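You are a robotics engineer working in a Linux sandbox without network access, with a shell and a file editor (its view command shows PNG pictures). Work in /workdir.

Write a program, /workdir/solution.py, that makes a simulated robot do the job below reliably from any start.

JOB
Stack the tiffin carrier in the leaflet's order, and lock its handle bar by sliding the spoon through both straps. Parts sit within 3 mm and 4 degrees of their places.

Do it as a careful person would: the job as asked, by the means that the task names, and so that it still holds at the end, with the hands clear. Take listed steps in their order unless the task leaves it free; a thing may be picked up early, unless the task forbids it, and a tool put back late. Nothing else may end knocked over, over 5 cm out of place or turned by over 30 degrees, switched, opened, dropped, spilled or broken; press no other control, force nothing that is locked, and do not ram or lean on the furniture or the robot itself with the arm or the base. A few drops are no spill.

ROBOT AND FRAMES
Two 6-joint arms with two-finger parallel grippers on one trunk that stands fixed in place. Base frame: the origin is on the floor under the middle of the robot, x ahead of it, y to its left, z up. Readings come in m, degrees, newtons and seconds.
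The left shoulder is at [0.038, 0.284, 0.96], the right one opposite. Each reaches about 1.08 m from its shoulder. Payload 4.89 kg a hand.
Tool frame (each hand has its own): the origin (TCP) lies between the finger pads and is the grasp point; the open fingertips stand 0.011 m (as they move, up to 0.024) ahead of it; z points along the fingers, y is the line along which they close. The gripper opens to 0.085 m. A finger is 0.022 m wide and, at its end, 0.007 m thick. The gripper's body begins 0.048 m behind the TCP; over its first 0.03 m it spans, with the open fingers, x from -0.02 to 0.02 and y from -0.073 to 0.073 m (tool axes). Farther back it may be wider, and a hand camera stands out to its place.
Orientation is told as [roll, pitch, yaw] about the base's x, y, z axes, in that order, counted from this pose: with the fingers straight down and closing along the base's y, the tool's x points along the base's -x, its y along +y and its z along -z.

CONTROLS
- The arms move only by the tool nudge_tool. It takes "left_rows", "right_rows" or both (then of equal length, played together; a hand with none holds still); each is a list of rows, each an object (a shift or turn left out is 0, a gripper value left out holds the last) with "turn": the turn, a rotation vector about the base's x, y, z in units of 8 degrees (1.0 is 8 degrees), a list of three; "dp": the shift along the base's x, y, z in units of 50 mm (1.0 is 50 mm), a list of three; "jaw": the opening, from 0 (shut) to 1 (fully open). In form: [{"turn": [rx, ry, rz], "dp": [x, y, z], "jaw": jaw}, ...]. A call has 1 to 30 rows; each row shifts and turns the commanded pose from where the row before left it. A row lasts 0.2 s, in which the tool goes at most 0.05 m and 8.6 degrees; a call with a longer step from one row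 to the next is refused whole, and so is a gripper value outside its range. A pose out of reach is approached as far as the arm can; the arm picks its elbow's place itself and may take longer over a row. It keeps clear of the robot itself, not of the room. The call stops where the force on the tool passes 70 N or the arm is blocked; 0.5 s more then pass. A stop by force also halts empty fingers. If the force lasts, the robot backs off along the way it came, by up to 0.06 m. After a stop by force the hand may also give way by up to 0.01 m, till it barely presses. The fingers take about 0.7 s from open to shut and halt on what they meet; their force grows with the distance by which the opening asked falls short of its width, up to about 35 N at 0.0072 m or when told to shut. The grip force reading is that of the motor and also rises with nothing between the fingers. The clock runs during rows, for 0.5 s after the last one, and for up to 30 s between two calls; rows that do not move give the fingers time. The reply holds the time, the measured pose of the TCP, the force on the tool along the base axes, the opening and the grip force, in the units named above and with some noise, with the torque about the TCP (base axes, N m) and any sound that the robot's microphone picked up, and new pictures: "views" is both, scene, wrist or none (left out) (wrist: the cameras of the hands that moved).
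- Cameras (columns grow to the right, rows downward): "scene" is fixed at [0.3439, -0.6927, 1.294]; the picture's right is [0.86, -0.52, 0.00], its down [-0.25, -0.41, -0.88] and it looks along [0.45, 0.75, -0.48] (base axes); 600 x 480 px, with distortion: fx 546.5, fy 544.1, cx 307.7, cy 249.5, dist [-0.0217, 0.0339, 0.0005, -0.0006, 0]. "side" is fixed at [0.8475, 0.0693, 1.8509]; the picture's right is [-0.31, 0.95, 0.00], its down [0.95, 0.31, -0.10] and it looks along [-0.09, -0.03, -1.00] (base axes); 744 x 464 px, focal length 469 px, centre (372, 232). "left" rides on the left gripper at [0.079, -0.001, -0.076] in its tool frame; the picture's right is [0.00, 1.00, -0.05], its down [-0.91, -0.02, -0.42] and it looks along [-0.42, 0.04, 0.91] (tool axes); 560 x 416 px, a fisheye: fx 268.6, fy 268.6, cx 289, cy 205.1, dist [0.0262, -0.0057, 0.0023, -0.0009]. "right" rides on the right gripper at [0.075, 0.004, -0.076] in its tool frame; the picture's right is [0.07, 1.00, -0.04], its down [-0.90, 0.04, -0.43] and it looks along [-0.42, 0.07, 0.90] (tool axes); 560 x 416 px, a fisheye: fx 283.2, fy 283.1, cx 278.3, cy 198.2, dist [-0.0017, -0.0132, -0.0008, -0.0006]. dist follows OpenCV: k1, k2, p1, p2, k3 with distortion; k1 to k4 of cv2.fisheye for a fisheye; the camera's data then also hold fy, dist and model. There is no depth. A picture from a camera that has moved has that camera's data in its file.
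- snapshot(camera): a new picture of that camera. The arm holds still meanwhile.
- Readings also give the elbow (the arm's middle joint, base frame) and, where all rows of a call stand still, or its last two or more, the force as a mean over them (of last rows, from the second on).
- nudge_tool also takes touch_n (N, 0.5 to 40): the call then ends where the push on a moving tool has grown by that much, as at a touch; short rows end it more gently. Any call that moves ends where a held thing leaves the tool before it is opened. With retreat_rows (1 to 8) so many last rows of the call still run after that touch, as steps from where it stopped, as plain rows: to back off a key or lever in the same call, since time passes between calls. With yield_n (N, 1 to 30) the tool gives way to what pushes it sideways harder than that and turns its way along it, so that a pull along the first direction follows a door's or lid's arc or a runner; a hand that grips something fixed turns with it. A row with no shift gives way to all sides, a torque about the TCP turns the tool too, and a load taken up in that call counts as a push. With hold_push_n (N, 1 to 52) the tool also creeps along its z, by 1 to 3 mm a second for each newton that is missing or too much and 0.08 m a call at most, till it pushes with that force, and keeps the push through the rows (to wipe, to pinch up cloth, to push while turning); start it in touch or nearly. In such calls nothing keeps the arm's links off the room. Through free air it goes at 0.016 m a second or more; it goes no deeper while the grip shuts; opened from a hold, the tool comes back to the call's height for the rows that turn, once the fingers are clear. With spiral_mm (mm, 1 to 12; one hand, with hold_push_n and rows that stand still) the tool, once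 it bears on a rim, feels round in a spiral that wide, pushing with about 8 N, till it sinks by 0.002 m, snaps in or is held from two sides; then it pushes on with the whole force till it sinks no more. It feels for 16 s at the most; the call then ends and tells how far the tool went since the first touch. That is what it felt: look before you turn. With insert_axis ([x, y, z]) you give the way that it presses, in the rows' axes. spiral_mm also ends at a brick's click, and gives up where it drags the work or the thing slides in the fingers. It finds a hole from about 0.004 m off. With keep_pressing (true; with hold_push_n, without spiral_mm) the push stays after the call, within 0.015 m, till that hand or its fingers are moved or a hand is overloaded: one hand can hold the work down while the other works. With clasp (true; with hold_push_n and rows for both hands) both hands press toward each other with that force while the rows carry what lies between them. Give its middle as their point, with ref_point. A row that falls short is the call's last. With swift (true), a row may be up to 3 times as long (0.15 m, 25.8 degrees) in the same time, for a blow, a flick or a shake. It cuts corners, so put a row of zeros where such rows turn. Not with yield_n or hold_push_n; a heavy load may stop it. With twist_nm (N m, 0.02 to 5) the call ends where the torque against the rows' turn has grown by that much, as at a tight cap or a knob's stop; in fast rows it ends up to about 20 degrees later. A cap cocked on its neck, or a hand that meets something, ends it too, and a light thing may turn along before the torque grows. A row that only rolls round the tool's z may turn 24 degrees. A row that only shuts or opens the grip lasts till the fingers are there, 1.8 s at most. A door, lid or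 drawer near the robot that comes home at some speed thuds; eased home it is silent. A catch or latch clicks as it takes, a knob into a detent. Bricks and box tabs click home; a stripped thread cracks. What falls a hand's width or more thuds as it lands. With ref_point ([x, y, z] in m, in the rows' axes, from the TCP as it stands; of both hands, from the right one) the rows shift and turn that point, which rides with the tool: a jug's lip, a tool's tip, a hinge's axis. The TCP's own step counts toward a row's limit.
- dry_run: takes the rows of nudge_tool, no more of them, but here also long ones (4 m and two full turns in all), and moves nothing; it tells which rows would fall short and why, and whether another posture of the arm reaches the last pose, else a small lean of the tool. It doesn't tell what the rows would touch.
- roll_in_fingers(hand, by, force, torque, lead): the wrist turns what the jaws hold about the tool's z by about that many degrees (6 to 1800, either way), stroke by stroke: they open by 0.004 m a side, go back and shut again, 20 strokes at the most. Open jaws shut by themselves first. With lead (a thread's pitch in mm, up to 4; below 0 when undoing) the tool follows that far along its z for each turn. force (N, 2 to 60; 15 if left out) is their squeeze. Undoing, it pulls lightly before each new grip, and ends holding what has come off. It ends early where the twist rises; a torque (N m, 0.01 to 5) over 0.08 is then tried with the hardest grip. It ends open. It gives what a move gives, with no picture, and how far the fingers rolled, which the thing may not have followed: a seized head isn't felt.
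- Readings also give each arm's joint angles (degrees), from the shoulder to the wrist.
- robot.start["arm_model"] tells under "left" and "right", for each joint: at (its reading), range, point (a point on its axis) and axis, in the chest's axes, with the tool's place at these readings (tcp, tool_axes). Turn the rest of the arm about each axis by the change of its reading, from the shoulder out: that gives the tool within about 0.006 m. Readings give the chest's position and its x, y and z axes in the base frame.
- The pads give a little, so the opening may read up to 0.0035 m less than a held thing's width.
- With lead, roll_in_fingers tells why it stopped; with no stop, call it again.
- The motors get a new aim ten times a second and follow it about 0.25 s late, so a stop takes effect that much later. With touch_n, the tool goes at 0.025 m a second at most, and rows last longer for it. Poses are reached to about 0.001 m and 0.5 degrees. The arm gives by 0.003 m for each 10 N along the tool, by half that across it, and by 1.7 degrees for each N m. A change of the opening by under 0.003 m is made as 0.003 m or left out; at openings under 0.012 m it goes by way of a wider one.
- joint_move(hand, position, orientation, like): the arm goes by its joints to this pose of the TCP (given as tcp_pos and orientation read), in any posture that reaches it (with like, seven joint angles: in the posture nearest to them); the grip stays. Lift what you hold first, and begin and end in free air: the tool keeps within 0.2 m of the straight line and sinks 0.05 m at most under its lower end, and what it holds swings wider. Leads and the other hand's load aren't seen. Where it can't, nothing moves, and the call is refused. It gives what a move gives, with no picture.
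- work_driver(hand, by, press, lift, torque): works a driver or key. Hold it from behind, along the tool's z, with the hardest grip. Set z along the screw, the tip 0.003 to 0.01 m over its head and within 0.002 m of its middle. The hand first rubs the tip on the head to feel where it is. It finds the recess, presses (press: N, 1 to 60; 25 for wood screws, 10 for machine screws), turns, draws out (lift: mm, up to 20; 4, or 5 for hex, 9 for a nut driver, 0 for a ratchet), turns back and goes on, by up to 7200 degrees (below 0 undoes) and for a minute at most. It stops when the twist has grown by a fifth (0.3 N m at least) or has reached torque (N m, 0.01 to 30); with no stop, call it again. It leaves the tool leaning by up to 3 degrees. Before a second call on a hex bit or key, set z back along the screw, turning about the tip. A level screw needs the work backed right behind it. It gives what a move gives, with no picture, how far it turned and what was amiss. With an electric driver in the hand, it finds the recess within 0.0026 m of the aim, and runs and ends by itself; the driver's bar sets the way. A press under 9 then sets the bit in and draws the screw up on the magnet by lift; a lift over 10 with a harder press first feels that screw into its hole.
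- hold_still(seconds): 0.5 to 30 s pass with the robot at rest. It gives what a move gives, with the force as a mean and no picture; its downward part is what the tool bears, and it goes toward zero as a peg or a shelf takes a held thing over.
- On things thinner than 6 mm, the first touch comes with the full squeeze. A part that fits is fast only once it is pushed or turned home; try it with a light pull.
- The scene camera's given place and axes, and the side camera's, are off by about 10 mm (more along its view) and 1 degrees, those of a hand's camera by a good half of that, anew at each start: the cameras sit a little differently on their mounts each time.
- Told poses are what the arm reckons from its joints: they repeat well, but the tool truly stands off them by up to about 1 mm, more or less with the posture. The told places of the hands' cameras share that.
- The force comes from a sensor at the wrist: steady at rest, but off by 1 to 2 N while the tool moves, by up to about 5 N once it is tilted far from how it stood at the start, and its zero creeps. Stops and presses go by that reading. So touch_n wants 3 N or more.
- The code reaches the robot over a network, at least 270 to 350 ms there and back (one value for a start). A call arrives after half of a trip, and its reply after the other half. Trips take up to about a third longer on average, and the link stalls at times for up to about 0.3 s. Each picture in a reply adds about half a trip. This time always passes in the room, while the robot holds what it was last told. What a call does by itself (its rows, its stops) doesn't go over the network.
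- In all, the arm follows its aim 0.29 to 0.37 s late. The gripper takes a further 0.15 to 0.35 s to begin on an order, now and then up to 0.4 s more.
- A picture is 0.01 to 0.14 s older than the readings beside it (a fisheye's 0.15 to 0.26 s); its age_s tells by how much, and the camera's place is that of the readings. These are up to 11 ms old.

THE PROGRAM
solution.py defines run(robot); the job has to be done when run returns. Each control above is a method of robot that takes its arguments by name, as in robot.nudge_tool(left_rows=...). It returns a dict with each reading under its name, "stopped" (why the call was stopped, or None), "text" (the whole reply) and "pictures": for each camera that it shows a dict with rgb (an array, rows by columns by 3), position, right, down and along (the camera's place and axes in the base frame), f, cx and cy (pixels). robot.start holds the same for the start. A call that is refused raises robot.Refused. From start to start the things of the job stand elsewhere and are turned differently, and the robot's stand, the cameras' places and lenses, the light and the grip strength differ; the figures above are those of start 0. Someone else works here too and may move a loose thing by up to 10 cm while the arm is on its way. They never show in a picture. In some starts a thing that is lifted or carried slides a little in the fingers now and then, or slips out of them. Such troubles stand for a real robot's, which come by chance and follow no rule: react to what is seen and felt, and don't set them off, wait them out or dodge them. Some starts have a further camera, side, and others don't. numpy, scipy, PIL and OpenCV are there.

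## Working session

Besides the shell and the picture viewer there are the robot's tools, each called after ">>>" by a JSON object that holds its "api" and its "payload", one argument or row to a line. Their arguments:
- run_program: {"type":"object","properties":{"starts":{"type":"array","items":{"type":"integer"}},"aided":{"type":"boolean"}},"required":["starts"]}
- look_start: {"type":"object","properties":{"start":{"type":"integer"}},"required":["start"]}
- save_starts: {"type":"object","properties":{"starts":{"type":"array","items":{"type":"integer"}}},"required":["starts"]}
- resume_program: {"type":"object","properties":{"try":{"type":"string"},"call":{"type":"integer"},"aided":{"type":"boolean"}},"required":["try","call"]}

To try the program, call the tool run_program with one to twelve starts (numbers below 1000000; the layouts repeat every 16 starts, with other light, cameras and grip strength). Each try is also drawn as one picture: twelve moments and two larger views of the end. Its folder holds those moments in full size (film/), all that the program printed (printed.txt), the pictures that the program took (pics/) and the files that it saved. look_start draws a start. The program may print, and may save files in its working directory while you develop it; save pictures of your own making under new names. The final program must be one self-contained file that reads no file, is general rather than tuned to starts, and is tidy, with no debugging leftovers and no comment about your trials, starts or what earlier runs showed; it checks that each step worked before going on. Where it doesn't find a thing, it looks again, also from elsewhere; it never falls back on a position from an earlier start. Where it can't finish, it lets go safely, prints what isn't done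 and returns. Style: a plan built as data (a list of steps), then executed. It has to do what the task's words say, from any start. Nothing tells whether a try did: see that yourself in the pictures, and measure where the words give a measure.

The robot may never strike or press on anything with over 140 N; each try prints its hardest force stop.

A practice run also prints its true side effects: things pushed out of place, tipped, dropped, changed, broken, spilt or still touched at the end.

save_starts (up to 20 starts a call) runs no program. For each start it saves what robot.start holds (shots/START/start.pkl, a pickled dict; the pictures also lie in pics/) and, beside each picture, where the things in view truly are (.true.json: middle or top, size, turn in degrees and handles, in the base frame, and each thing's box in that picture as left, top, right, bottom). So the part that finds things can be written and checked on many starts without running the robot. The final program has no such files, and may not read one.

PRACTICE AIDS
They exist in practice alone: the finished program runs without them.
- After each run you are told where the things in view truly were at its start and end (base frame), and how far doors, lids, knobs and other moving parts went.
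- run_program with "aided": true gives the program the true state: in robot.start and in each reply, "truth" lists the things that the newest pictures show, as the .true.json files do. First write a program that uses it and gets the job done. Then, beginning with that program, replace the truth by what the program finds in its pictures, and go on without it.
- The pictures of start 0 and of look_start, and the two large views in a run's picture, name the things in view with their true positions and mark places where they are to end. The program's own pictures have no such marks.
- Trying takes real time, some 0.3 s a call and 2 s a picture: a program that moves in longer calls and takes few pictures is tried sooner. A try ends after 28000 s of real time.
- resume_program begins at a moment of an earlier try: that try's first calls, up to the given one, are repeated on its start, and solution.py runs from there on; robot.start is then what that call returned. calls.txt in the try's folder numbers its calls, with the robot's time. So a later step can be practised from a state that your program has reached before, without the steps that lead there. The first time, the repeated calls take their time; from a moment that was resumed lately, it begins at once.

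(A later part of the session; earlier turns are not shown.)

```bash
cd /workdir && cat src/d_arm.py src/e_parts.py
```

```text
# ---------------------------------------------------------------- arms

class Trouble(Exception):
    """A step did not work."""


def gripper_balls(gap):
    """Balls (x, y, z, radius) that fill the gripper and its camera, in the tool frame."""
    half, tip = gap / 2, tip_reach(gap)
    balls = [(0, 0, z, 0.042) for z in (-0.088, -0.115, -0.145, -0.175)]
    balls += [(0.088, 0, -0.094, 0.028), (0.058, 0, -0.112, 0.02), (-0.04, 0, -0.11, 0.021), (-0.04, 0, -0.135, 0.021)]
    for side, x in itertools.product((-1, 1), (-1, 1)):
        balls += [(x * 0.006, side * (half + 0.004), tip - back, 0.006) for back in (0.005, 0.014)]
        balls += [(x * 0.005, side * (half + 0.007), tip - 0.027, 0.009)]
        balls += [(x * 0.006, side * (half + 0.017), tip - 0.048, 0.015)]
        balls += [(x * 0.005, side * (0.032 + half / 2), z, 0.019) for z in (-0.045, -0.068)]
    return np.array(balls)


class Arm:
    """One arm with its gripper and camera. Paths are lists of (x, y, z, swing x, swing y, yaw).

    load is the part in the hand, hold its pose in the tool frame and grip the way it was taken.
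    """

    UPPER, LOWER, SIDEWAYS, WRIST, HAND = 0.425, 0.392, 0.134, 0.1, 0.242
    STRETCH, ROLL = 0.805, np.radians(170)

    def __init__(self, robot, hand):
        self.robot, self.hand = robot, hand
        self.side = 1 if hand == "left" else -1
        self.reading = robot.start
        self.base = np.add(robot.start["chest position"], robot.start["arm_model"][hand]["point"][0])
        self.aim, self.rest = self.pose, Pose([0.48, 0.36 * self.side, 1.08], tool_axes(0))
        self.load = self.hold = self.grip = None
        self.camera = Camera(self.picture(), self.pose)

    @property
    def pose(self):
        angles = Rotation.from_euler("xyz", self.reading[self.hand + "_orientation"], degrees=True)
        return Pose(self.reading[self.hand + "_tcp_pos"], angles.as_matrix() @ FINGERS_DOWN)

    @property
    def gap(self):
        return self.reading[self.hand + "_finger_gap"]

    def picture(self):
        return self.robot.snapshot(camera=self.hand)["pictures"][self.hand]

    def look(self):
        return View(self.picture(), self.camera, self.gap)

    def station(self, pose):
        """A pose as a path's point, its yaw counted so that the wrist never passes its stop."""
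        axis = np.cross(-UP, pose.R[:, 2])
        swing = axis / max(length(axis), 1e-9) * np.arctan2(length(axis), -pose.R[2, 2])
        ahead = bearing(pose.p - self.base) + 9 * self.side
        yaw = ahead + wrap(bearing(-turn(-swing) @ pose.R[:, 0]) - ahead)
        return np.array([*pose.p, *swing[:2], np.radians(yaw)])

    @staticmethod
    def trace(path, step, degrees):
        """Places and axes of the tool along a path, its start included."""
        stations = [path[0]]
        for a, b in zip(path, path[1:]):
            angle = np.degrees(length(b[3:5] - a[3:5]) + abs(b[5] - a[5]))
            count = int(np.ceil(max(length(b[:3] - a[:3]) / step, angle / degrees, 1)))
            stations += list(np.linspace(a, b, count + 1)[1:])
        stations = np.array(stations)
        axes = Rotation.from_rotvec(stations[:, 3:] * [1, 1, 0]) * Rotation.from_rotvec(stations[:, 3:] * UP)
        return stations[:, :3], axes.as_matrix() @ FINGERS_DOWN

    def body(self, places, axes, carried):
        """For each tool pose: balls along the arm and what it carries, their radii, and the reach to spare."""
        knuckle = places - self.HAND * axes[:, :, 2]
        out = knuckle - self.base
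        lead = np.arcsin(np.clip(self.SIDEWAYS / np.hypot(out[:, 0], out[:, 1]), -1, 1))
        angle = np.arctan2(out[:, 1], out[:, 0]) + self.side * lead
        across = np.column_stack([-np.sin(angle), np.cos(angle), 0 * angle])
        stem = np.cross(axes[:, :, 2], across)
        slant = np.linalg.norm(stem, axis=1)
        stem /= slant[:, None] + 1e-9
        outer = self.side * across
        bend = knuckle - self.WRIST * stem
        wrist = bend + self.SIDEWAYS * outer
        span = np.linalg.norm(wrist - self.base, axis=1)[:, None]
        chord = (wrist - self.base) / span
        foot = (span ** 2 + self.UPPER ** 2 - self.LOWER ** 2) / (2 * span)
        elbow = self.base + foot * chord + np.sqrt(np.maximum(self.UPPER ** 2 - foot ** 2, 0)) * np.cross(chord, across)
        links = [(elbow, wrist, 12), (wrist + 0.02 * outer, bend, 5), (bend - 0.025 * stem, knuckle, 4),
                 (knuckle - 0.025 * axes[:, :, 2], knuckle + 0.045 * axes[:, :, 2], 3)]
        centres = [np.linspace(a, b, count, axis=1) for a, b, count in links]
        centres = np.concatenate(centres + [carried[:, :3] @ axes.transpose(0, 2, 1) + places[:, None]], 1)
        radii = np.concatenate([np.full(centres.shape[1] - len(carried), 0.046), carried[:, 3]])
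        free = (-(stem * axes[:, :, 0]).sum(1) > np.cos(self.ROLL)) & (slant > 0.4)
        return centres, radii, np.where(free, self.STRETCH - span[:, 0], -1.0)

    def play(self, rows, **options):
        self.reading = self.robot.nudge_tool(**{self.hand + "_rows": rows}, **options)
        stopped = self.reading["stopped"]
        if self.load:
            self.load.pose = self.pose * self.hold
            if "left the tool" in (stopped or "") or self.gap < self.grip.width / 2:
                part, self.load, self.aim = self.load, None, self.pose
                raise Trouble(f"the {part.label} slipped out of the fingers")
        return stopped

    def follow(self, path, step=0.04, degrees=8.0, gap=None, touch=None):
        """Moves along a path that starts at the aim. Returns whether a touch of that many newtons ended it."""
        poses = [Pose(p, R) for p, R in zip(*self.trace(path, step, degrees))]
        changes = [a.change_to(b) for a, b in zip(poses, poses[1:])]
        rows = [{"dp": (c[:3] / 0.05).tolist(), "turn": (np.degrees(c[3:]) / 8).tolist()} for c in changes]
        if gap is not None:
            rows[0]["jaw"] = float(np.clip(gap / FULL_GAP, 0, 1))
        rows.append({"dp": [0.0, 0.0, 0.0]})
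        options = {} if touch is None else {"touch_n": touch}
        stopped = None
        while rows and not stopped:
            stopped, rows = self.play(rows[:30], **options), rows[30:]
        short = length(self.pose.p - poses[-1].p) > 0.006 or self.pose.angle_to(poses[-1]) > 3
        self.aim = self.pose if stopped or short else poses[-1].towards(self.pose, 0.5)
        if stopped and touch:
            return True
        if short:
            raise Trouble(f"the {self.hand} arm stopped short")
        return False

    def through(self, *poses):
        return [self.station(pose) for pose in poses]

    def move(self, *goals, **manner):
        """Moves in straight lines."""
        return self.follow(self.through(self.aim, *goals), **manner)

    def settle(self, goal):
        """Moves a short way, and on until the readings agree with the goal."""
        for _ in range(3):
            self.move(goal, step=0.01, degrees=3)
            if length(self.pose.p - goal.p) < 0.0005:
                break

    def lower(self, goal, beyond, force=3.0):
        """Feels its way down, creeping near the goal. Returns the height of the touch above it, or None."""
        creep = [goal.raised(rise) for rise in np.arange(0.004, -beyond, -0.001)] + [goal.raised(-beyond)]
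        return self.pose.p[2] - goal.p[2] if self.move(*creep, step=0.005, touch=force) else None

    def open_to(self, gap):
        self.play([{"jaw": float(np.clip(gap / FULL_GAP, 0, 1))}])


# ---------------------------------------------------------------- the carrier's parts
# Sizes are nominal. The survey measures the scale that they all share.

STRAP_X, STRAP_HALF_WIDTH, STRAP_HALF_THICKNESS, STRAP_TOP = 0.0496, 0.0093, 0.0011, 0.1953
SLOT_Z = 0.1829
SPOON_END, SPOON_HOME = 0.0875, 0.015


def block(x, y, low, high, middle=0.0):
    return Solid(Pose([middle, 0, (low + high) / 2]), [x, y, (high - low) / 2])


def drum(radius, low, high):
    return Solid(Pose([0, 0, (low + high) / 2]), [radius, radius, (high - low) / 2], cylinder=True)


def strap_edges(eye):
    """The straps' contours as seen from a place in the frame's own axes."""
    edges = []
    for x in (-STRAP_X, STRAP_X):
        near = np.sign(eye[0] - x) * STRAP_HALF_THICKNESS
        for y in (-STRAP_HALF_WIDTH, STRAP_HALF_WIDTH):
            corner = x - near * np.sign(y * (eye[1] - y))
            edges.append(line([corner, y, 0.01], [corner, y, 0.19], 24))
        out, front = np.array([np.sign(x), 0, 0]), np.array([0, np.sign(eye[1]) or 1, 0])
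        top, half = np.array([x, 0, STRAP_TOP]), out * STRAP_HALF_THICKNESS
        crest, shoulder = 0.0055 * front, STRAP_HALF_WIDTH * front - 0.0043 * UP
        edges += [line(top + half - crest, top + half + crest, 8, out), line(top - crest - half, top - crest + half, 4, -front)]
        edges += [line(top + side * half + crest, top + side * half + shoulder, 4, side * out) for side in (-1, 1)]
    return joined(edges)


def rectangle(x, y, z):
    return polygon([(x, -y), (x, y), (-x, y), (-x, -y), (x, -y)], z)


class Shape:
    """rim: the level edge by which a part is found. marks: further edges that tell it from others.

    period: the turn that leaves it unchanged, 0 if it is round. lifts: heights at which it may lie.
    """

    def __init__(self, name, rim, solids, marks=None, period=0, lifts=(0.0,)):
        self.name, self.rim, self.solids, self.marks, self.period, self.lifts = name, rim, solids, marks, period, lifts
        self.height = max(solid.pose.p[2] + solid.half[2] for solid in solids)
        self.rim_z = rim.points[:, 2].mean()
        self.radius = np.hypot(*rim.points[:, :2].T).max()


TIER = Shape("tier", circle(0.0455, 0.0439), [drum(0.0455, 0, 0.0439)])
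DIVIDER = Shape("divider plate", circle(0.0466, 0.0106), [drum(0.0466, 0.008, 0.0106), drum(0.042, 0, 0.008)],
                marks=circle(0.038, 0.007))
LID = Shape("lid", circle(0.0464, 0.0096), [drum(0.0464, 0, 0.0096), drum(0.015, 0, 0.024)], marks=circle(0.015, 0.024))
FRAME = Shape("frame", circle(0.0509, 0.0029),
              [drum(0.0509, 0, 0.0029), *(block(STRAP_HALF_THICKNESS, STRAP_HALF_WIDTH, 0, STRAP_TOP, x)
                                          for x in (-STRAP_X, STRAP_X))], period=180)
BAR = Shape("handle bar", rectangle(0.06, 0.0162, 0.0028),
            [block(0.06, 0.0162, 0, 0.0028), block(0.028, 0.0105, 0, 0.023), block(0.0335, 0.0115, 0.022, 0.0344)],
            marks=rectangle(0.0335, 0.0115, 0.031), period=180)
SPOON = Shape("spoon", polygon([(0.049, 0.0045), (-0.0805, 0.0045), (-SPOON_END, 0.0018), (-SPOON_END, -0.0018),
                                (-0.0805, -0.0045), (0.049, -0.0045)], 0.0015) + oval(0.069, 0.0185, 0.014, 0.0)[3:-2],
              [block(0.069, 0.0045, -0.0015, 0.0015, -0.0185), block(0.014, 0.009, -0.004, 0.0, 0.069)],
              period=360, lifts=(0.0235, 0.004))
NEEDED = {TIER: 4, DIVIDER: 3, LID: 1, FRAME: 1, BAR: 1, SPOON: 1}
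ABOVE_LAST = {TIER: 0.0025, DIVIDER: 0.035, LID: 0.037, BAR: 0.024}
SEATING_FORCES = {TIER: (3, 7), DIVIDER: (3, 10), LID: (20, 45), BAR: (3, 5)}


class Grip:
    """A way to hold a part. tool: the tool's pose in the part's axes, made from the place of the fingertips.

    The openings: ready to come and go, tight as asked for to hold, width as then read.
    feel: how far the fingers go on to find the ground under them.
    """

    def __init__(self, lean, yaw, tips, ready, width, tight=0.0, feel=0.0):
        axes = tool_axes(yaw, lean)
        corner = 0.011 * np.sin(np.radians(lean)) if feel else 0.0
        self.tool = Pose(tips - axes[:, 2] * tip_reach(width), axes).raised(corner)
        self.lean, self.ready, self.width, self.tight, self.feel = lean, ready, width, tight, feel
        self.stretch = tip_reach(ready) - tip_reach(width)


def grips(part, lean):
    """Tiers are pinched by the wall, plates held from inside, the frame by a strap's faces or edges."""
    def at(x, z):
        return np.array([x, 0, z]) * part.scale

    if part.shape is TIER:
        return [Grip(lean, yaw, at(0.0438, 0.031), 0.024, 0.0033) for yaw in (90, -90)]
    if part.shape is DIVIDER:
        inside = 0.078 * part.scale - 0.0097
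        return [Grip(lean, 0, at(0, 0.0045), inside - 0.009, inside, tight=inside, feel=0.004)]
    if part.shape is LID:
        return [Grip(lean, 0, at(0, 0.014), 0.056, 0.0337 * part.scale)]
    if part.shape is BAR:
        by_the_ends = [Grip(lean, 90, at(0, 0.022), FULL_GAP, 0.068 * part.scale)] if lean > 20 else []
        return [Grip(lean, 0, at(0, 0.022), 0.047, 0.0248 * part.scale)] + by_the_ends
    if part.shape is SPOON:
        return [Grip(lean, yaw, at(0.038, -0.0015), 0.021, 0.0085, feel=0.0015) for yaw in (180, 0)]
    return ([Grip(lean, yaw, at(STRAP_X, 0.167), 0.026, 0.0026) for yaw in (90, -90)]
            + [Grip(lean, 180, at(STRAP_X, 0.167), 0.042, 0.018 * part.scale)])
```

```bash
cd /workdir && cat src/j_job.py
```

```text
# ---------------------------------------------------------------- handling

SURVEY = ((0.60, 0.36, 1.14, 0, 0), (0.78, 0.52, 1.12, -80, 0), (0.74, 0.30, 1.12, 0, -22),
          (0.77, 0.18, 1.12, -80, 0), (0.76, 0.14, 1.12, 70, 0), (0.70, 0.12, 1.10, 0, 30))


class Hands:
    """Looking, taking, carrying and setting down."""

    def __init__(self, robot):
        self.arms = [Arm(robot, hand) for hand in HANDS]
        self.scene = Scene([arm.camera for arm in self.arms])
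        self.planner = None

    def other(self, arm):
        return self.arms[self.arms.index(arm) - 1]

    def nearest(self, part):
        return min(self.arms, key=lambda arm: length(part.pose.p - arm.base))

    def travel(self, arm, goal, gap=FULL_GAP):
        if arm.load:
            arm.follow(self.planner.route(arm, goal, arm.gap), step=0.025, degrees=6)
        elif self.planner:
            arm.follow(self.planner.route(arm, goal, gap), gap=gap)
        else:
            arm.move(goal, gap=gap)

    def park(self, *arms):
        for arm in arms:
            if length(arm.aim.p - arm.rest.p) > 0.01:
                self.travel(arm, arm.rest)

    def look_from(self, arm, poses, gap=FULL_GAP):
        """A view from the first of these tool poses that has room."""
        distances = self.planner.gauge(arm, gap)
        for pose in poses:
            if distances(arm.through(pose)).min() > 0.012:
                self.travel(arm, pose, gap)
                return arm.look()
        raise Trouble(f"the {arm.hand} arm has no room to look")

    def overview(self, round_):
        """Views of the whole table, in each round from other places. SURVEY: the camera's x, y, z, yaw and lean."""
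        self.park(*self.arms)
        shift = ((0, 0, 0), (-0.03, 0.06, 0), (-0.05, -0.04, 0.02))[round_ % 3]
        views = []
        for arm in self.arms:
            for *place, yaw, lean in SURVEY:
                axes = tool_axes(yaw * arm.side, lean)
                arm.move(Pose(np.add(place, shift) * [1, arm.side, 1] - axes @ arm.camera.mount.p, axes))
                views.append(arm.look())
            self.park(arm)
        return views

    def close_views(self, arm):
        """Views of round parts from near by, with the hand turned one way and the other."""
        views = []
        for shapes, yaws in (((TIER, DIVIDER), (70, 40, 10)), ((DIVIDER, TIER), (-90, -60, -30))):
            parts = [part for shape in shapes for part in self.scene.all(shape) if part.pose.p[1] * arm.side > -0.2]
            views.append(self.look_from(arm, [
                Pose(part.pose(UP * (part.shape.height + rise)) - heading(yaw * arm.side) * 0.03, tool_axes(yaw * arm.side))
                for rise in (0.07, 0.12, 0.22) for yaw in yaws for part in parts] + [arm.rest]))
        self.park(arm)
        return views

    def locate(self, part, view):
        """Measures a resting part again."""
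        spread = (4, 4, 1.5, 0, 0, 2) if part.shape is SPOON else (4, 4, 0.5, 0, 0, 3 * bool(part.shape.period))
        motion, support = self.scene.match([part], [view], spread)
        if support < 0.3:
            raise Trouble(f"the {part.label} is not where it was")
        part.pose = motion * part.pose

    def check_hold(self, arm, views):
        """Measures how the load lies in the fingers. Returns by how much its rim was off."""
        part, give = arm.load, 0.2 if arm.load.shape.period else 1.5
        tips = arm.pose * Pose(UP * (tip_reach(arm.gap) - 0.005))
        motion, support = self.scene.match([part], views, (3, 1, 3, give, 3, 0.2), tips, tries=16)
        if support < 0.3:
            arm.load = None
            raise Trouble(f"the {part.label} is not in the fingers")
        rim = part.pose(part.shape.rim.points)
        part.pose = motion * part.pose
        arm.hold = arm.pose.inverse() * part.pose
        return np.linalg.norm(motion(rim) - rim, axis=1).max()

    def take(self, part, arm, grip, spin):
        """Grips a part where it lies."""
        self.park(self.other(arm))
        part.pose = part.pose * spin
        self.travel(arm, self.planner.hover(part, grip), grip.ready)
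        self.locate(part, arm.look())
        arm.move(self.planner.hover(part, grip), step=0.01)
        arm.grip = grip
        if (arm.lower((part.pose * grip.tool).raised(grip.stretch), grip.feel, force=3.5) or 0) > 0.004:
            raise Trouble(f"the fingers met something above the {part.label}")
        if grip.feel or abs(grip.stretch) > 0.001:
            arm.move(arm.aim.raised(0.0003 - grip.stretch), gap=grip.width)
        arm.open_to(grip.tight)
        if abs(arm.gap - grip.width) > min(0.004, 0.6 * grip.width):
            raise Trouble(f"the fingers missed the {part.label}")
        arm.load, arm.hold = part, grip.tool.inverse()

    def lift(self, arm):
        arm.move(arm.aim.raised(max(self.scene.table + 0.06 - arm.load.pose.p[2], 0.02)), step=0.01)
        self.check_hold(arm, [arm.look()])

    def let_go(self, arm):
        """Undoes the grip and draws the fingers out upward."""
        grip, arm.grip, arm.load = arm.grip, None, None
        if grip.stretch > 0:
            arm.move(arm.aim.raised(grip.stretch), gap=grip.ready)
        arm.open_to(grip.ready)
        arm.move(arm.aim.at_height(max(arm.aim.p[2] + 0.042, self.scene.table + 0.09)), step=0.012)

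    def set_down(self, arm, pose):
        """Takes the load to a pose on the table, skimming it if the lane is free."""
        part = arm.load
        if part.pose.p[2] < self.scene.table + 0.005 and self.planner.lane_is_free(part, pose.p):
            arm.move(arm.aim.raised(0.005), step=0.003)
            arm.move((pose * arm.hold.inverse()).raised(0.005), step=0.015, degrees=5)
        else:
            self.lift(arm)
            self.travel(arm, (pose * arm.hold.inverse()).raised(0.06))
        arm.lower(pose * arm.hold.inverse(), 0.004)
        self.let_go(arm)
        part.pose = pose
        self.locate(part, arm.look())

    def relocate(self, part, poses):
        """Takes a part to the first of these poses that can be reached."""
        for pose in poses:
            choice = self.planner.choose(part, dict.fromkeys(self.arms, [pose.raised(0.06), pose]))
            if choice:
                arm, grip, taking, putting = choice
                self.take(part, arm, grip, taking)
                return self.set_down(arm, pose * putting)
        raise Trouble(f"the {part.label} is out of reach")

    def free_poses(self, part, arm, away_from):
        """Poses for a part on free places within an arm's easy reach, the handiest first."""
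        places = self.planner.places([arm], 0.1)
        places = places[~self.planner.crowding(part, places).any(0) & (np.linalg.norm(places - away_from, axis=1) > 0.13)]
        near = sorted(places, key=lambda place: length(place - part.pose.p))[:60:4]
        near.sort(key=lambda place: not self.planner.lane_is_free(part, place))
        return [Pose(place, about_z(part.pose.yaw)).raised(part.shape.lifts[-1]) for place in near]

    def set_aside(self, part, away_from):
        self.relocate(part, self.free_poses(part, self.nearest(part), away_from))

    def empty_hands(self):
        """Sets down what the hands hold, and takes them out from between things."""
        for arm in self.arms:
            if arm.load:
                distances = self.planner.gauge(arm, arm.gap, ignore=[arm.load])
                for pose in self.free_poses(arm.load, arm, self.scene.all(FRAME)[0].pose.p):
                    ease, spin = self.planner.best_spin(arm, distances, arm.load.shape, arm.hold.inverse(),
                                                        [pose.raised(0.06), pose])
                    if ease > 0:
                        self.park(self.other(arm))
                        self.set_down(arm, pose * spin)
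                        break
                else:
                    raise Trouble(f"there is no free place for the {arm.load.label}")
            elif arm.grip:
                self.let_go(arm)


# ---------------------------------------------------------------- the job's steps

class Job(Hands):
    def __init__(self, robot):
        super().__init__(robot)
        self.views, self.rounds = [], itertools.count()
        self.tiers, self.pile = [], []

    @property
    def frame(self):
        return self.scene.all(FRAME)[0]

    def survey(self):
        """Calibrates the cameras, finds the parts and reads the leaflet."""
        self.views += self.overview(next(self.rounds))
        scene = self.scene
        scene.calibrate(self.views, scene.calibrate_roughly(self.views))
        scene.take_stock(self.views)
        leaflet = Leaflet(self.views, scene.table)
        self.tiers = leaflet.order(self.views, scene)
        self.planner = Planner(self.arms, scene, leaflet)
        close = [view for arm in self.arms for view in self.close_views(arm)]
        scene.calibrate(self.views + close, scene.all(TIER) + scene.all(DIVIDER))

    def free_spoon(self):
        """Lays the spoon aside if it rests on another part."""
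        spoon = self.scene.all(SPOON)[0]
        if self.planner.crowding(spoon, spoon.pose.p[None], 0.0).any():
            self.set_aside(spoon, self.frame.pose.p)

    def stand_frame(self):
        """Stands the frame where both arms can work above it, a strap toward each."""
        frame, planner = self.frame, self.planner
        places = planner.places(self.arms, 0.26)
        distance = np.linalg.norm(places - frame.pose.p, axis=1)
        if distance.min() > 0.008 or abs(wrap(frame.pose.yaw - 90, 180)) > 10:
            crowding = planner.crowding(frame, places)
            cost = (crowding.sum(0) + 0.1 * planner.crowding(frame, places, 0.03).sum(0) + distance
                    + 0.3 * np.array([not planner.lane_is_free(frame, place) for place in places]))
            best = cost.argmin()
            for part in itertools.compress(self.scene.parts, crowding[:, best]):
                self.set_aside(part, places[best])
            self.relocate(frame, [Pose(places[best], about_z(90))])
        self.pile = [frame]
        self.check_pile(self.nearest(frame))

    def shift_pile(self, motion):
        for part in self.pile:
            part.pose = motion * part.pose

    def seat(self, pile):
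        """Where the last part of a pile belongs."""
        return self.frame.pose * Pose(UP * self.scene.scale * sum(ABOVE_LAST[part.shape] for part in pile[1:]))

    def view_pile(self, arm):
        self.park(self.other(arm))
        top = self.frame.pose.p + UP * (STRAP_TOP * self.scene.scale + 0.06)
        return self.look_from(arm, [Pose(top - heading(0) * back, tool_axes(0, lean))
                                    for back, lean in ((0.025, 0), (0.05, 0), (0.08, 10), (0.11, 20))])

    def check_pile(self, arm):
        """Measures from above where the frame stands, at the height of the pile. Returns that view."""
        view = self.view_pile(arm)
        middle = Pose(self.seat(self.pile).p).raised(0.04)
        motion, support = self.scene.match([self.frame], [view], (2, 2, 0.3, 0.25, 0.25, 1.5), middle)
        if support < 0.4:
            raise Trouble("the frame is not where it was")
        self.shift_pile(Pose(motion(middle.p), about_z(motion.yaw)) * middle.inverse())
        return view

    def way_in(self, part):
        """Poses of a part outside the straps, above its seat and in it. Tiers come from the front, all else from above."""
        seat, scale = self.seat(self.pile + [part]), self.scene.scale
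        if part.shape is TIER:
            above = seat.at_height(max(seat.p[2] + 0.02, self.scene.table + 0.06))
            front = min(seat.R[:, 1], -seat.R[:, 1], key=lambda way: way[0])
            return [above.shifted(front * 0.085), above, seat]
        return [seat.at_height(self.frame.pose.p[2] + STRAP_TOP * scale + 0.01), seat.raised(0.014), seat]

    def fetch(self, part, ways):
        """Lifts a part so that it can follow ways[arm]; if need be it is first brought nearer."""
        choice = self.planner.choose(part, ways, self.pile[-1:] if len(self.pile) > 1 else ())
        if not choice:
            self.set_aside(part, self.frame.pose.p)
            choice = self.planner.choose(part, ways, self.pile[-1:] if len(self.pile) > 1 else ())
        if not choice:
            raise Trouble(f"no grip brings the {part.label} to its place")
        arm, grip, taking, putting = choice
        self.take(part, arm, grip, taking)
        self.lift(arm)
        return arm, putting

    def follow_pile(self, view):
        """Measures where the pile stands by the rim of its top part."""
        top = [part for part in self.pile if part.shape is not BAR][-1]
        motion, support = self.scene.match([top], [view], (2, 2, 0.5, 0, 0, 0))
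        if support < 0.4:
            raise Trouble("the frame is not where it was")
        self.shift_pile(motion)

    def insert(self, arm, spin):
        """Leads the load into its seat, looking again and starting over if it meets something."""
        part = arm.load

        def tool(stage):
            return self.way_in(part)[stage] * spin * arm.hold.inverse()

        def pressed_home():
            for force in SEATING_FORCES[part.shape]:
                height = arm.lower(tool(2), 0.004 + force / 1500, force) or 0.0
                if not 0.0025 < height < 0.006:
                    break
            return height < 0.003

        self.travel(arm, tool(0))
        for _ in range(5):
            view = arm.look()
            self.check_hold(arm, [view])
            self.follow_pile(view)
            arm.settle(tool(0))
            if not arm.move(tool(1), step=0.0015 if part.shape is BAR else 0.005, touch=3.5):
                if part.shape is not BAR:
                    self.check_hold(arm, [arm.look()])
                    arm.settle(tool(1))
                if pressed_home():
                    return
                arm.move(tool(1), step=0.005)
            arm.move(tool(0), step=0.01)
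        raise Trouble(f"the {part.label} does not go into its seat")

    def is_seated(self, part, arm):
        """Measures a part that lies on the pile."""
        view = self.check_pile(arm)
        seat = part.pose = self.seat(self.pile + [part])
        motion, support = self.scene.match([part], [view], (2, 2, 1.5, 1.5, 1.5, bool(part.shape.period)))
        if support < 0.4:
            raise Trouble(f"the {part.label} is not in its seat")
        part.pose = motion * seat
        return length(part.pose.p - seat.p) < 0.0028 and part.pose.angle_to(seat) < 3

    def stack(self, shape):
        """Puts the next part of this shape on the pile."""
        loose = self.tiers if shape is TIER else sorted(
            self.scene.all(shape), key=lambda part: length(flat(part.pose.p - self.frame.pose.p)))
        part = next(part for part in loose if part not in self.pile)
        for _ in range(3):
            arm, spin = self.fetch(part, dict.fromkeys(self.arms, self.way_in(part)))
            self.insert(arm, spin)
            self.let_go(arm)
            if self.is_seated(part, arm):
                return self.pile.append(part)
        raise Trouble(f"the {part.label} does not sit straight")

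    def spoon_pose(self, arm, out):
        """The spoon in line with both slots, its bowl toward an arm and its middle that far from the frame's."""
        frame = self.frame.pose
        if frame.R[1, 0] * arm.side < 0:
            frame = frame * Pose(R=about_z(180))
        return frame * Pose(np.array([out, 0, SLOT_Z]) * self.scene.scale)

    def thread_spoon(self):
        """Slides the spoon through both slots while the other hand's camera watches from the front."""
        spoon, lid = self.scene.all(SPOON)[0], self.scene.all(LID)[0]
        stops = (0.165, 0.145, 0.12, 0.05, 0.027)
        arm = self.nearest(spoon)
        self.follow_pile(self.view_pile(arm))
        self.fetch(spoon, {arm: [self.spoon_pose(arm, stops[0]), self.spoon_pose(arm, stops[-1])]})

        def tool(out):
            return self.spoon_pose(arm, out) * arm.hold.inverse()

        self.travel(arm, tool(stops[0]))
        helper, target = self.other(arm), self.spoon_pose(arm, 0.04)
        yaw = target.yaw - 80 * arm.side
        axes = tool_axes(yaw, 33)
        self.travel(helper, Pose(target.p - 0.22 * heading(yaw) + 0.155 * UP - axes @ helper.camera.mount.p, axes), 0.0)
        for here, there in zip(stops, stops[1:]):
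            side = helper.look()
            motion, support = self.scene.match([lid], [side], (2, 2, 2, 0, 0, 0))
            side.tool = motion.inverse() * side.tool
            self.check_hold(arm, [arm.look(), side])
            arm.settle(tool(here))
            arm.move(tool(there), step=0.003, touch=3.0)
        helper.look()
        self.let_go(arm)
        self.park(helper)

    def push_spoon_home(self):
        """Pushes on the spoon's end with shut fingers until it lies as the leaflet shows."""
        spoon = self.scene.all(SPOON)[0]
        arm = self.arms[int(spoon.pose.R[1, 0] < 0)]
        for _ in range(4):
            view = self.check_pile(arm)
            self.locate(spoon, view)
            home = self.spoon_pose(arm, SPOON_HOME)
            off = home.inverse()(spoon.pose.p)[0]
            if abs(off) < 0.0012:
                return
            end = np.sign(off) * (SPOON_END * spoon.scale + 0.011)
            start, finish = (home * Pose([end + x, 0, tip_reach(0) - 0.01], tool_axes(180)) for x in (off + np.sign(off) * 0.006, 0))
            self.travel(arm, start.raised(0.04), 0.0)
            arm.lower(start, 0.0)
            arm.settle(start)
            arm.move(finish, step=0.002, touch=3.0)
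            arm.move(start, start, start.raised(0.05), step=0.01)
        raise Trouble("the spoon does not come to its place")

    def withdraw(self):
        self.park(*self.arms)

    def recover(self):
        """After a step has failed: empties the hands and looks where everything is now."""
        if not self.planner:
            return
        self.empty_hands()
        views = self.overview(next(self.rounds))
        if len(self.pile) < 2:
            self.scene.take_stock(views)
            if self.pile:
                self.stand_frame()
        else:
            self.scene.take_stock(views, self.pile)


PLAN = [
    ("find the parts and read the leaflet", Job.survey),
    ("clear the spoon off the other parts", Job.free_spoon),
    ("stand the frame within reach", Job.stand_frame),
    ("stack the first tier", Job.stack, TIER),
    ("stack the first divider plate", Job.stack, DIVIDER),
    ("stack the second tier", Job.stack, TIER),
    ("stack the second divider plate", Job.stack, DIVIDER),
    ("stack the third tier", Job.stack, TIER),
    ("stack the third divider plate", Job.stack, DIVIDER),
    ("stack the fourth tier", Job.stack, TIER),
    ("put on the lid", Job.stack, LID),
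    ("put the handle bar over the straps", Job.stack, BAR),
    ("slide the spoon through both straps", Job.thread_spoon),
    ("push the spoon home", Job.push_spoon_home),
    ("take the hands clear", Job.withdraw),
]


def run(robot):
    job = Job(robot)
    for number, (name, action, *arguments) in enumerate(PLAN):
        for attempt in range(3):
            try:
                if attempt:
                    job.recover()
                action(job, *arguments)
                break
            except (Trouble, robot.Refused) as trouble:
                print(f"Trying to {name}: {trouble}.")
        else:
            return
    print("The tiffin carrier is stacked and locked.")
```

```bash
cd /workdir && cat src/f_chart.py src/g_scene.py src/h_leaflet.py
```

```text
# ---------------------------------------------------------------- searching the table

class Chart:
    """A grid over the table, on which pictures are laid flat and searched for rims."""

    def __init__(self, middle, half_sizes, cell=0.0015):
        self.cell = cell
        self.size = tuple(fft.next_fast_len(int(2 * half / cell)) for half in half_sizes)
        axes = [middle[k] + (np.arange(n) - n / 2) * cell for k, n in enumerate(self.size)]
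        self.grid = np.stack(np.meshgrid(*axes, [0.0], indexing="ij"), -1)[:, :, 0].astype(np.float32)

    def edges(self, views, z):
        """Spectrum of the direction in which metal ends, averaged over the views, at height z."""
        total, weights = 0, 0.02
        for view in views:
            points = self.grid + UP * z
            pixels = view.project(points)
            log = sample(view.log, pixels)
            metal = cv2.GaussianBlur(log[..., 2] - 0.6 * log[..., 0], (0, 0), 0.8)
            fall = -(np.gradient(metal, axis=0) + 1j * np.gradient(metal, axis=1))
            steep = (view.eye.p[2] - z) / np.linalg.norm(points - view.eye.p, axis=2)
            weight = view.shows(pixels) * np.clip(2 * steep - 1, 0, 1)
            total, weights = total + weight * fall / np.sqrt(np.abs(fall) ** 2 + 0.02 ** 2), weights + weight
        return fft.fft2((total / weights).astype(np.complex64))

    def match(self, edges, rim):
        """For every cell, how well the rim fits there, from -1 to 1."""
        template = np.zeros(self.size, np.complex64)
        cells = np.round(rim.points[:, :2] / self.cell).astype(int)
        np.add.at(template, tuple(-cells.T), (rim.outward[:, 0] - 1j * rim.outward[:, 1]) / len(cells))
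        return fft.ifft2(edges * fft.fft2(template)).real

    def peaks(self, edges, rims, least, apart=0.06):
        """(score, place, index of the rim) for the best fits, the best first."""
        best, index = np.full(self.size, -1, np.float32), np.zeros(self.size, int)
        for k, rim in enumerate(rims):
            score = self.match(edges, rim)
            index[score > best] = k
            best = np.maximum(best, score)
        found = []
        while best.max() > least:
            cell = np.unravel_index(best.argmax(), self.size)
            found.append((float(best[cell]), self.grid[cell].astype(float), int(index[cell])))
            cv2.circle(best, (int(cell[1]), int(cell[0])), int(apart / self.cell), -1, -1)
        return found


# ---------------------------------------------------------------- what is known of the scene

WORK_AREA = ((0.83, 0.0), (0.3, 0.72))


class Part:
    def __init__(self, shape, pose, scale):
        self.shape, self.pose, self.scale = shape, pose, scale
        self.label = shape.name
        self.tint = np.zeros(2)

    def solids(self):
        return [Solid(self.pose * Pose(s.pose.p * self.scale, s.pose.R), s.half * self.scale, s.cylinder)
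                for s in self.shape.solids]

    def edges(self, view):
        """The edges to look for in a view, in the part's own axes."""
        outline = self.shape.rim
        if self.shape is FRAME:
            outline = outline + strap_edges(self.pose.inverse()(view.eye.p) / self.scale)
        return outline.placed(Pose(), self.scale)

    def unlike(self, other):
        return length(self.pose.p - other.pose.p) + 3 * length(self.tint - other.tint)

    def shown(self, view, farthest=0.55, flattest=0.6):
        """The share of the rim that a view shows, if it is near and steep enough."""
        way = view.eye.p - self.pose.p
        if length(way) > farthest or way[2] < flattest * length(way):
            return 0.0
        return view.shows(view.project(self.pose(self.shape.rim.points * self.scale))).mean()


def of_shape(parts, shape):
    return [part for part in parts if part.shape is shape]


def tint(log):
    """Hue and saturation of a colour, as a point in the unit disc."""
    point = np.array([log[0] - log[1], (log[0] + log[1]) / 2 - log[2]])
    return point / np.hypot(length(point), 0.45)


def sight_rings(view, z):
    """(pixel, rough place) of the round rims that stand out in one view."""
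    chart = Chart((WORK_AREA[0][0], view.eye.p[1]), (WORK_AREA[1][0], 0.42), cell=0.002)
    radii = np.arange(0.042, 0.057, 0.0012)
    eye = view.eye.p
    rings = chart.peaks(chart.edges([view], z), [circle(radius, 0) for radius in radii], 0.88)
    return [(view.project(place + UP * z), eye + (place + UP * z - eye) * DIVIDER.radius / radii[k])
            for _, place, k in rings]


class Scene:
    """The table's height, the parts on it and the cameras' true mounts, as measured so far."""

    def __init__(self, cameras):
        self.cameras = cameras
        self.table, self.scale = None, 1.0
        self.parts = []

    def calibrate_roughly(self, views, z=0.765):
        """Adjusts the mounts until all views agree on the rims' middles. Returns those rims as parts."""
        sights = [(view, pixel, view.eye.inverse()(place)) for view in views for pixel, place in sight_rings(view, z)]
        spread = np.array([0.006] * 3 + [0.015] * 3)

        def mounts(x):
            return {camera: camera.told_mount.nudged(x[6 * k:6 * k + 6] * spread) for k, camera in enumerate(self.cameras)}

        def misses(x):
            mount, places = mounts(x), middles + 0.02 * x[12:].reshape(-1, 3)
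            return np.concatenate([x] + [sights[k][0].project(place, mount[sights[k][0].camera]) - sights[k][1]
                                         for place, group in zip(places, groups) for k in group])

        for reach in (0.06, 0.03):
            rough = np.array([view.eye(local) for view, _, local in sights]).reshape(-1, 3)
            groups = clusters(rough[:, :2], reach)
            if len(groups) < 5:
                raise Trouble("too few round parts are in view")
            middles = np.array([np.median(rough[group], axis=0) for group in groups])
            x = optimize.least_squares(misses, np.zeros(12 + middles.size), loss="soft_l1", max_nfev=15).x
            for camera, mount in mounts(x).items():
                camera.mount = mount
        places = middles + 0.02 * x[12:].reshape(-1, 3)
        shapes = [TIER if place[2] > places[:, 2].max() - 0.017 else DIVIDER for place in places]
        feet = places - np.outer([shape.rim_z for shape in shapes], UP)
        self.table = float(np.median(feet[:, 2]))
        self.scale = float(np.median([length(place - sights[k][0].eye.p) / length(sights[k][2])
                                      for place, group in zip(places, groups) for k in group]))
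        return [Part(shape, Pose(foot), self.scale) for shape, foot in zip(shapes, feet) if abs(foot[2] - self.table) < 0.004]

    def calibrate(self, views, parts):
        """Adjusts the mounts, the table's height, the scale and the round parts' places to the rims' edges."""
        pairs = [(view, self.cameras.index(view.camera), k) for view in views
                 for k, part in enumerate(parts) if part.shown(view) > 0.6]
        sizes = [(2, 6), (2, 2), (2, 3), (2,), (len(parts), 2)]
        spread = ([0.005] * 3 + [0.012] * 3) * 2 + [0.4] * 4 + [0.0007] * 6 + [0.01, 0.03] + [0.005] * 2 * len(parts)

        def unpack(x):
            return [piece.reshape(size) for piece, size in zip(np.split(x, np.cumsum([np.prod(s) for s in sizes])), sizes)]

        def scene(x):
            changes, swells, offsets, (rise, growth), shifts = unpack(x)
            mounts = [camera.mount.nudged(change) for camera, change in zip(self.cameras, changes)]
            feet = [np.append(part.pose.p[:2] + shift, self.table + rise) for part, shift in zip(parts, shifts)]
            return [(view, parts[k].shape.rim.placed(Pose(feet[k] + offsets[c]), self.scale + growth), mounts[c],
                     swells[c, int(parts[k].shape is TIER)] + view.camera.swell[int(parts[k].shape is TIER)])
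                    for view, c, k in pairs]

        fit = Fit(scene, spread, reach=4)
        if fit.support < 0.5:
            raise Trouble("the cameras' pictures do not agree")
        changes, swells, _, (rise, growth), shifts = unpack(fit.x)
        for camera, change, swell in zip(self.cameras, changes, swells):
            camera.mount, camera.swell = camera.mount.nudged(change), camera.swell + swell
        self.table, self.scale = self.table + rise, self.scale + growth
        for part, shift in zip(parts, shifts):
            part.pose, part.scale = Pose([*(part.pose.p[:2] + shift), self.table], part.pose.R), self.scale
        return fit

    def hidden(self, eye, points):
        return np.any([np.zeros(len(points), bool)] + [solid.hides(eye, points) for part in self.parts
                                                       for solid in part.solids()], axis=0)

    def likeness(self, part, views):
        """What speaks for or against a part, apart from its rim. Also notes its colour or its straps' turn."""
        views = [view for view in views if part.shown(view) > 0.4]

        def marked(marks):
            return agreement(views, [marks.placed(part.pose, part.scale)] * len(views))

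        def straps(yaw):
            part.pose = Pose(part.pose.p, about_z(yaw))
            return agreement(views, [part.edges(view).placed(part.pose) for view in views])

        if not views:
            return -1.0
        if part.shape is FRAME:
            return straps(max(range(0, 180, 2), key=straps)) - 0.5
        if part.shape is TIER:
            food = part.pose(np.vstack([circle(radius, 0.027).points for radius in (0.006, 0.013, 0.02)]))
            colours = [sample(view.log, view.project(food)[None])[0, view.shows(view.project(food))] for view in views]
            part.tint = tint(np.median(np.vstack(colours + [np.zeros(3)]), axis=0))
            return 0.1
        rival = {LID: DIVIDER, DIVIDER: LID}.get(part.shape)
        if rival:
            return 0.5 * (marked(part.shape.marks) - marked(rival.marks)) - 0.25
        return 0.0 if part.shape.marks is None else marked(part.shape.marks) - 0.4

    def candidates(self, shape, views, lifts=None):
        """(score, part) wherever the views seem to show this shape on the table, or at these heights above it."""
        chart = Chart(*WORK_AREA)
        yaws = np.arange(0, shape.period, 3) if shape in (BAR, SPOON) else [0]
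        rim = shape.rim.placed(Pose(), self.scale).widened(0.002 if shape is TIER else 0.0007)
        rims = [rim.placed(Pose(R=about_z(yaw))) for yaw in yaws]
        found = []
        for lift in lifts or shape.lifts:
            edges = chart.edges(views, self.table + lift + shape.rim_z * self.scale)
            for score, place, k in chart.peaks(edges, rims, 0.45)[:NEEDED[shape] + 8]:
                part = Part(shape, Pose(place + UP * (self.table + lift), about_z(yaws[k])), self.scale)
                found.append((score + self.likeness(part, views), part))
        return sorted([item for item in found if item[0] > 0.66], key=lambda item: -item[0])

    def take_stock(self, views, kept=()):
        """Finds all parts anew, but for those that are kept. Parts known before get their new poses."""
        found = list(kept)
        pool = [item for shape in NEEDED for item in self.candidates(shape, views)]
        for _, part in sorted(pool, key=lambda item: -item[0]):
            free = all(length(flat(part.pose.p - other.pose.p)) > 0.05 for other in found)
            if free and len(of_shape(found, part.shape)) < NEEDED[part.shape]:
                found.append(part)
        missing = [shape.name for shape in NEEDED if len(of_shape(found, shape)) < NEEDED[shape]]
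        if missing:
            raise Trouble("not found: " + ", ".join(missing))
        self.parts = self.parts or found
        for shape in NEEDED:
            old, new = (of_shape([part for part in parts if part not in kept], shape) for parts in (self.parts, found))
            for part, again in zip(old, min(itertools.permutations(new), key=lambda row: sum(map(Part.unlike, old, row)))):
                part.pose = again.pose

    def all(self, shape):
        return of_shape(self.parts, shape)

    def match(self, parts, views, spread, pivot=None, tries=10):
        """Fits one common motion of the parts to the views. Returns it, and how well the edges then fit.

        spread: how far off they may be, in mm along and in degrees about the pivot's axes.
        """
        pivot = pivot or Pose(parts[0].pose(UP * parts[0].shape.rim_z))
        spread = np.append(np.divide(spread[:3], 1000), np.radians(spread[3:]))
        outlines = [(view, part.edges(view).placed(part.pose), view.camera.swell[int(part.shape is TIER)])
                    for view in views for part in parts]
        outlines = [(view, outline[~self.hidden(view.eye.p, outline.points)], swell) for view, outline, swell in outlines]
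        outlines = [item for item in outlines if len(item[1].points)]
        if not outlines:
            return Pose(), 0.0

        def motion(x):
            return pivot * Pose().nudged(x) * pivot.inverse()

        def scene(x):
            moved = motion(x)
            return [(view, outline.placed(moved), None, swell) for view, outline, swell in outlines]

        starts = np.random.default_rng(0).normal(size=(tries, 6)) * spread * np.linspace(0, 1.5, tries)[:, None]
        fit = max((Fit(scene, spread, 5.0, start) for start in starts),
                  key=lambda fit: fit.support - 0.01 * np.sum((fit.x / np.maximum(spread, 1e-9)) ** 2))
        return motion(fit.x), fit.support


# ---------------------------------------------------------------- the leaflet

class Leaflet:
    """The leaning sheet behind the parts. Its own axes: x along the lower edge, y up the sheet."""

    HALF_WIDTH, HEIGHT, SLOPE = 0.2105, 0.302, 60.4
    FOOD_IN_PANELS = ((-0.081, 0.2135), (0.080, 0.223), (-0.162, 0.144), (0.0, 0.1505))

    def __init__(self, views, table):
        chart = Chart((1.05, 0.0), (0.25, 0.6), cell=0.003)
        z = table + 0.004
        edge = polygon([(-self.HALF_WIDTH, 0), (self.HALF_WIDTH, 0)], 0)
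        beyond = joined([polygon([(x + 0.04, 0), (x, 0)], 0) for x in (-self.HALF_WIDTH - 0.04, self.HALF_WIDTH)])
        tries = list(itertools.product(np.arange(-130, -50, 1.5), np.arange(0.9, 1.11, 0.03)))
        found = chart.peaks(chart.edges(views, z), [(edge + beyond).placed(Pose(R=about_z(yaw)), scale)
                                                    for yaw, scale in tries], 0.4, apart=0.15)
        fits = [self.fitted(views, Pose(place + UP * z, about_z(tries[k][0])), tries[k][1]) for _, place, k in found[:3]]
        support, self.pose, self.scale = max(fits, key=lambda fit: fit[0], default=(0, None, None))
        if support < 0.5:
            raise Trouble("the leaflet is not in view")

    def fitted(self, views, stand, scale):
        """Finds the sheet's side edges, then fits its whole border."""
        def sheet(x):
            return stand * Pose([x[0], x[1], 0], about_z(x[2]) @ turn([np.radians(self.SLOPE + x[3]), 0, 0]))

        def paper_ends(x, side):
            strip = np.linspace([x, 0.01, 0], [x, 0.1, 0], 20) + side * np.array([[[-0.002, 0, 0]], [[0.002, 0, 0]]])
            pixels = [(view, view.project(sheet(np.zeros(4))(strip))) for view in views]
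            return sum(-np.diff(sample(view.log, uv)[..., 2], axis=0)[0] @ view.shows(uv).all(0) for view, uv in pixels)

        left, right = (max(side * self.HALF_WIDTH * scale + np.arange(-0.05, 0.05, 0.002), key=lambda x: paper_ends(x, side))
                       for side in (-1, 1))
        stand, scale = stand * Pose([(left + right) / 2, 0, 0]), (right - left) / 2 / self.HALF_WIDTH
        border = rectangle(self.HALF_WIDTH, self.HEIGHT / 2, 0)[::3].placed(Pose([0, self.HEIGHT / 2, 0])).unsided()
        fit = Fit(lambda x: [(view, border.placed(sheet(x), scale + x[4]), None, 0) for view in views],
                  [0.002, 0.003, 1.0, 2.0, 0.01], reach=5)
        return fit.support, sheet(fit.x), scale + fit.x[4]

    def solid(self):
        return Solid(self.pose * Pose([0, self.HEIGHT / 2 * self.scale, -0.03]),
                     [self.HALF_WIDTH * self.scale, self.HEIGHT / 2 * self.scale, 0.03])

    def order(self, views, scene):
        """The tiers from the lowest up, by the colour of the food in the panels that add one."""
        drawn = []
        for x, y in self.FOOD_IN_PANELS:
            food = box_points(np.linspace(-0.006, 0.006, 5), (-0.001, 0.001), [0]) + [x, y, 0]
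            points = self.pose(np.array([food, food + [0.027, -0.008, 0]]) * self.scale)
            colours = [np.median(sample(view.log, view.project(points)), axis=1) for view in views
                       if view.shows(view.project(points)).all() and length(view.eye.p - points[0, 0]) < 0.65
                       and not scene.hidden(view.eye.p, points.reshape(-1, 3)).any()]
            if not colours:
                raise Trouble("a panel of the leaflet is not in view")
            drawn.append(np.median([tint(food - paper) for food, paper in colours], axis=0))

        def mismatch(tiers):
            return sum(length(tier.tint - colour) for tier, colour in zip(tiers, drawn))

        best, second = sorted(itertools.permutations(scene.all(TIER)), key=mismatch)[:2]
        if mismatch(second) - mismatch(best) < 0.25:
            raise Trouble("the leaflet's colours are unclear")
        return list(best)
```

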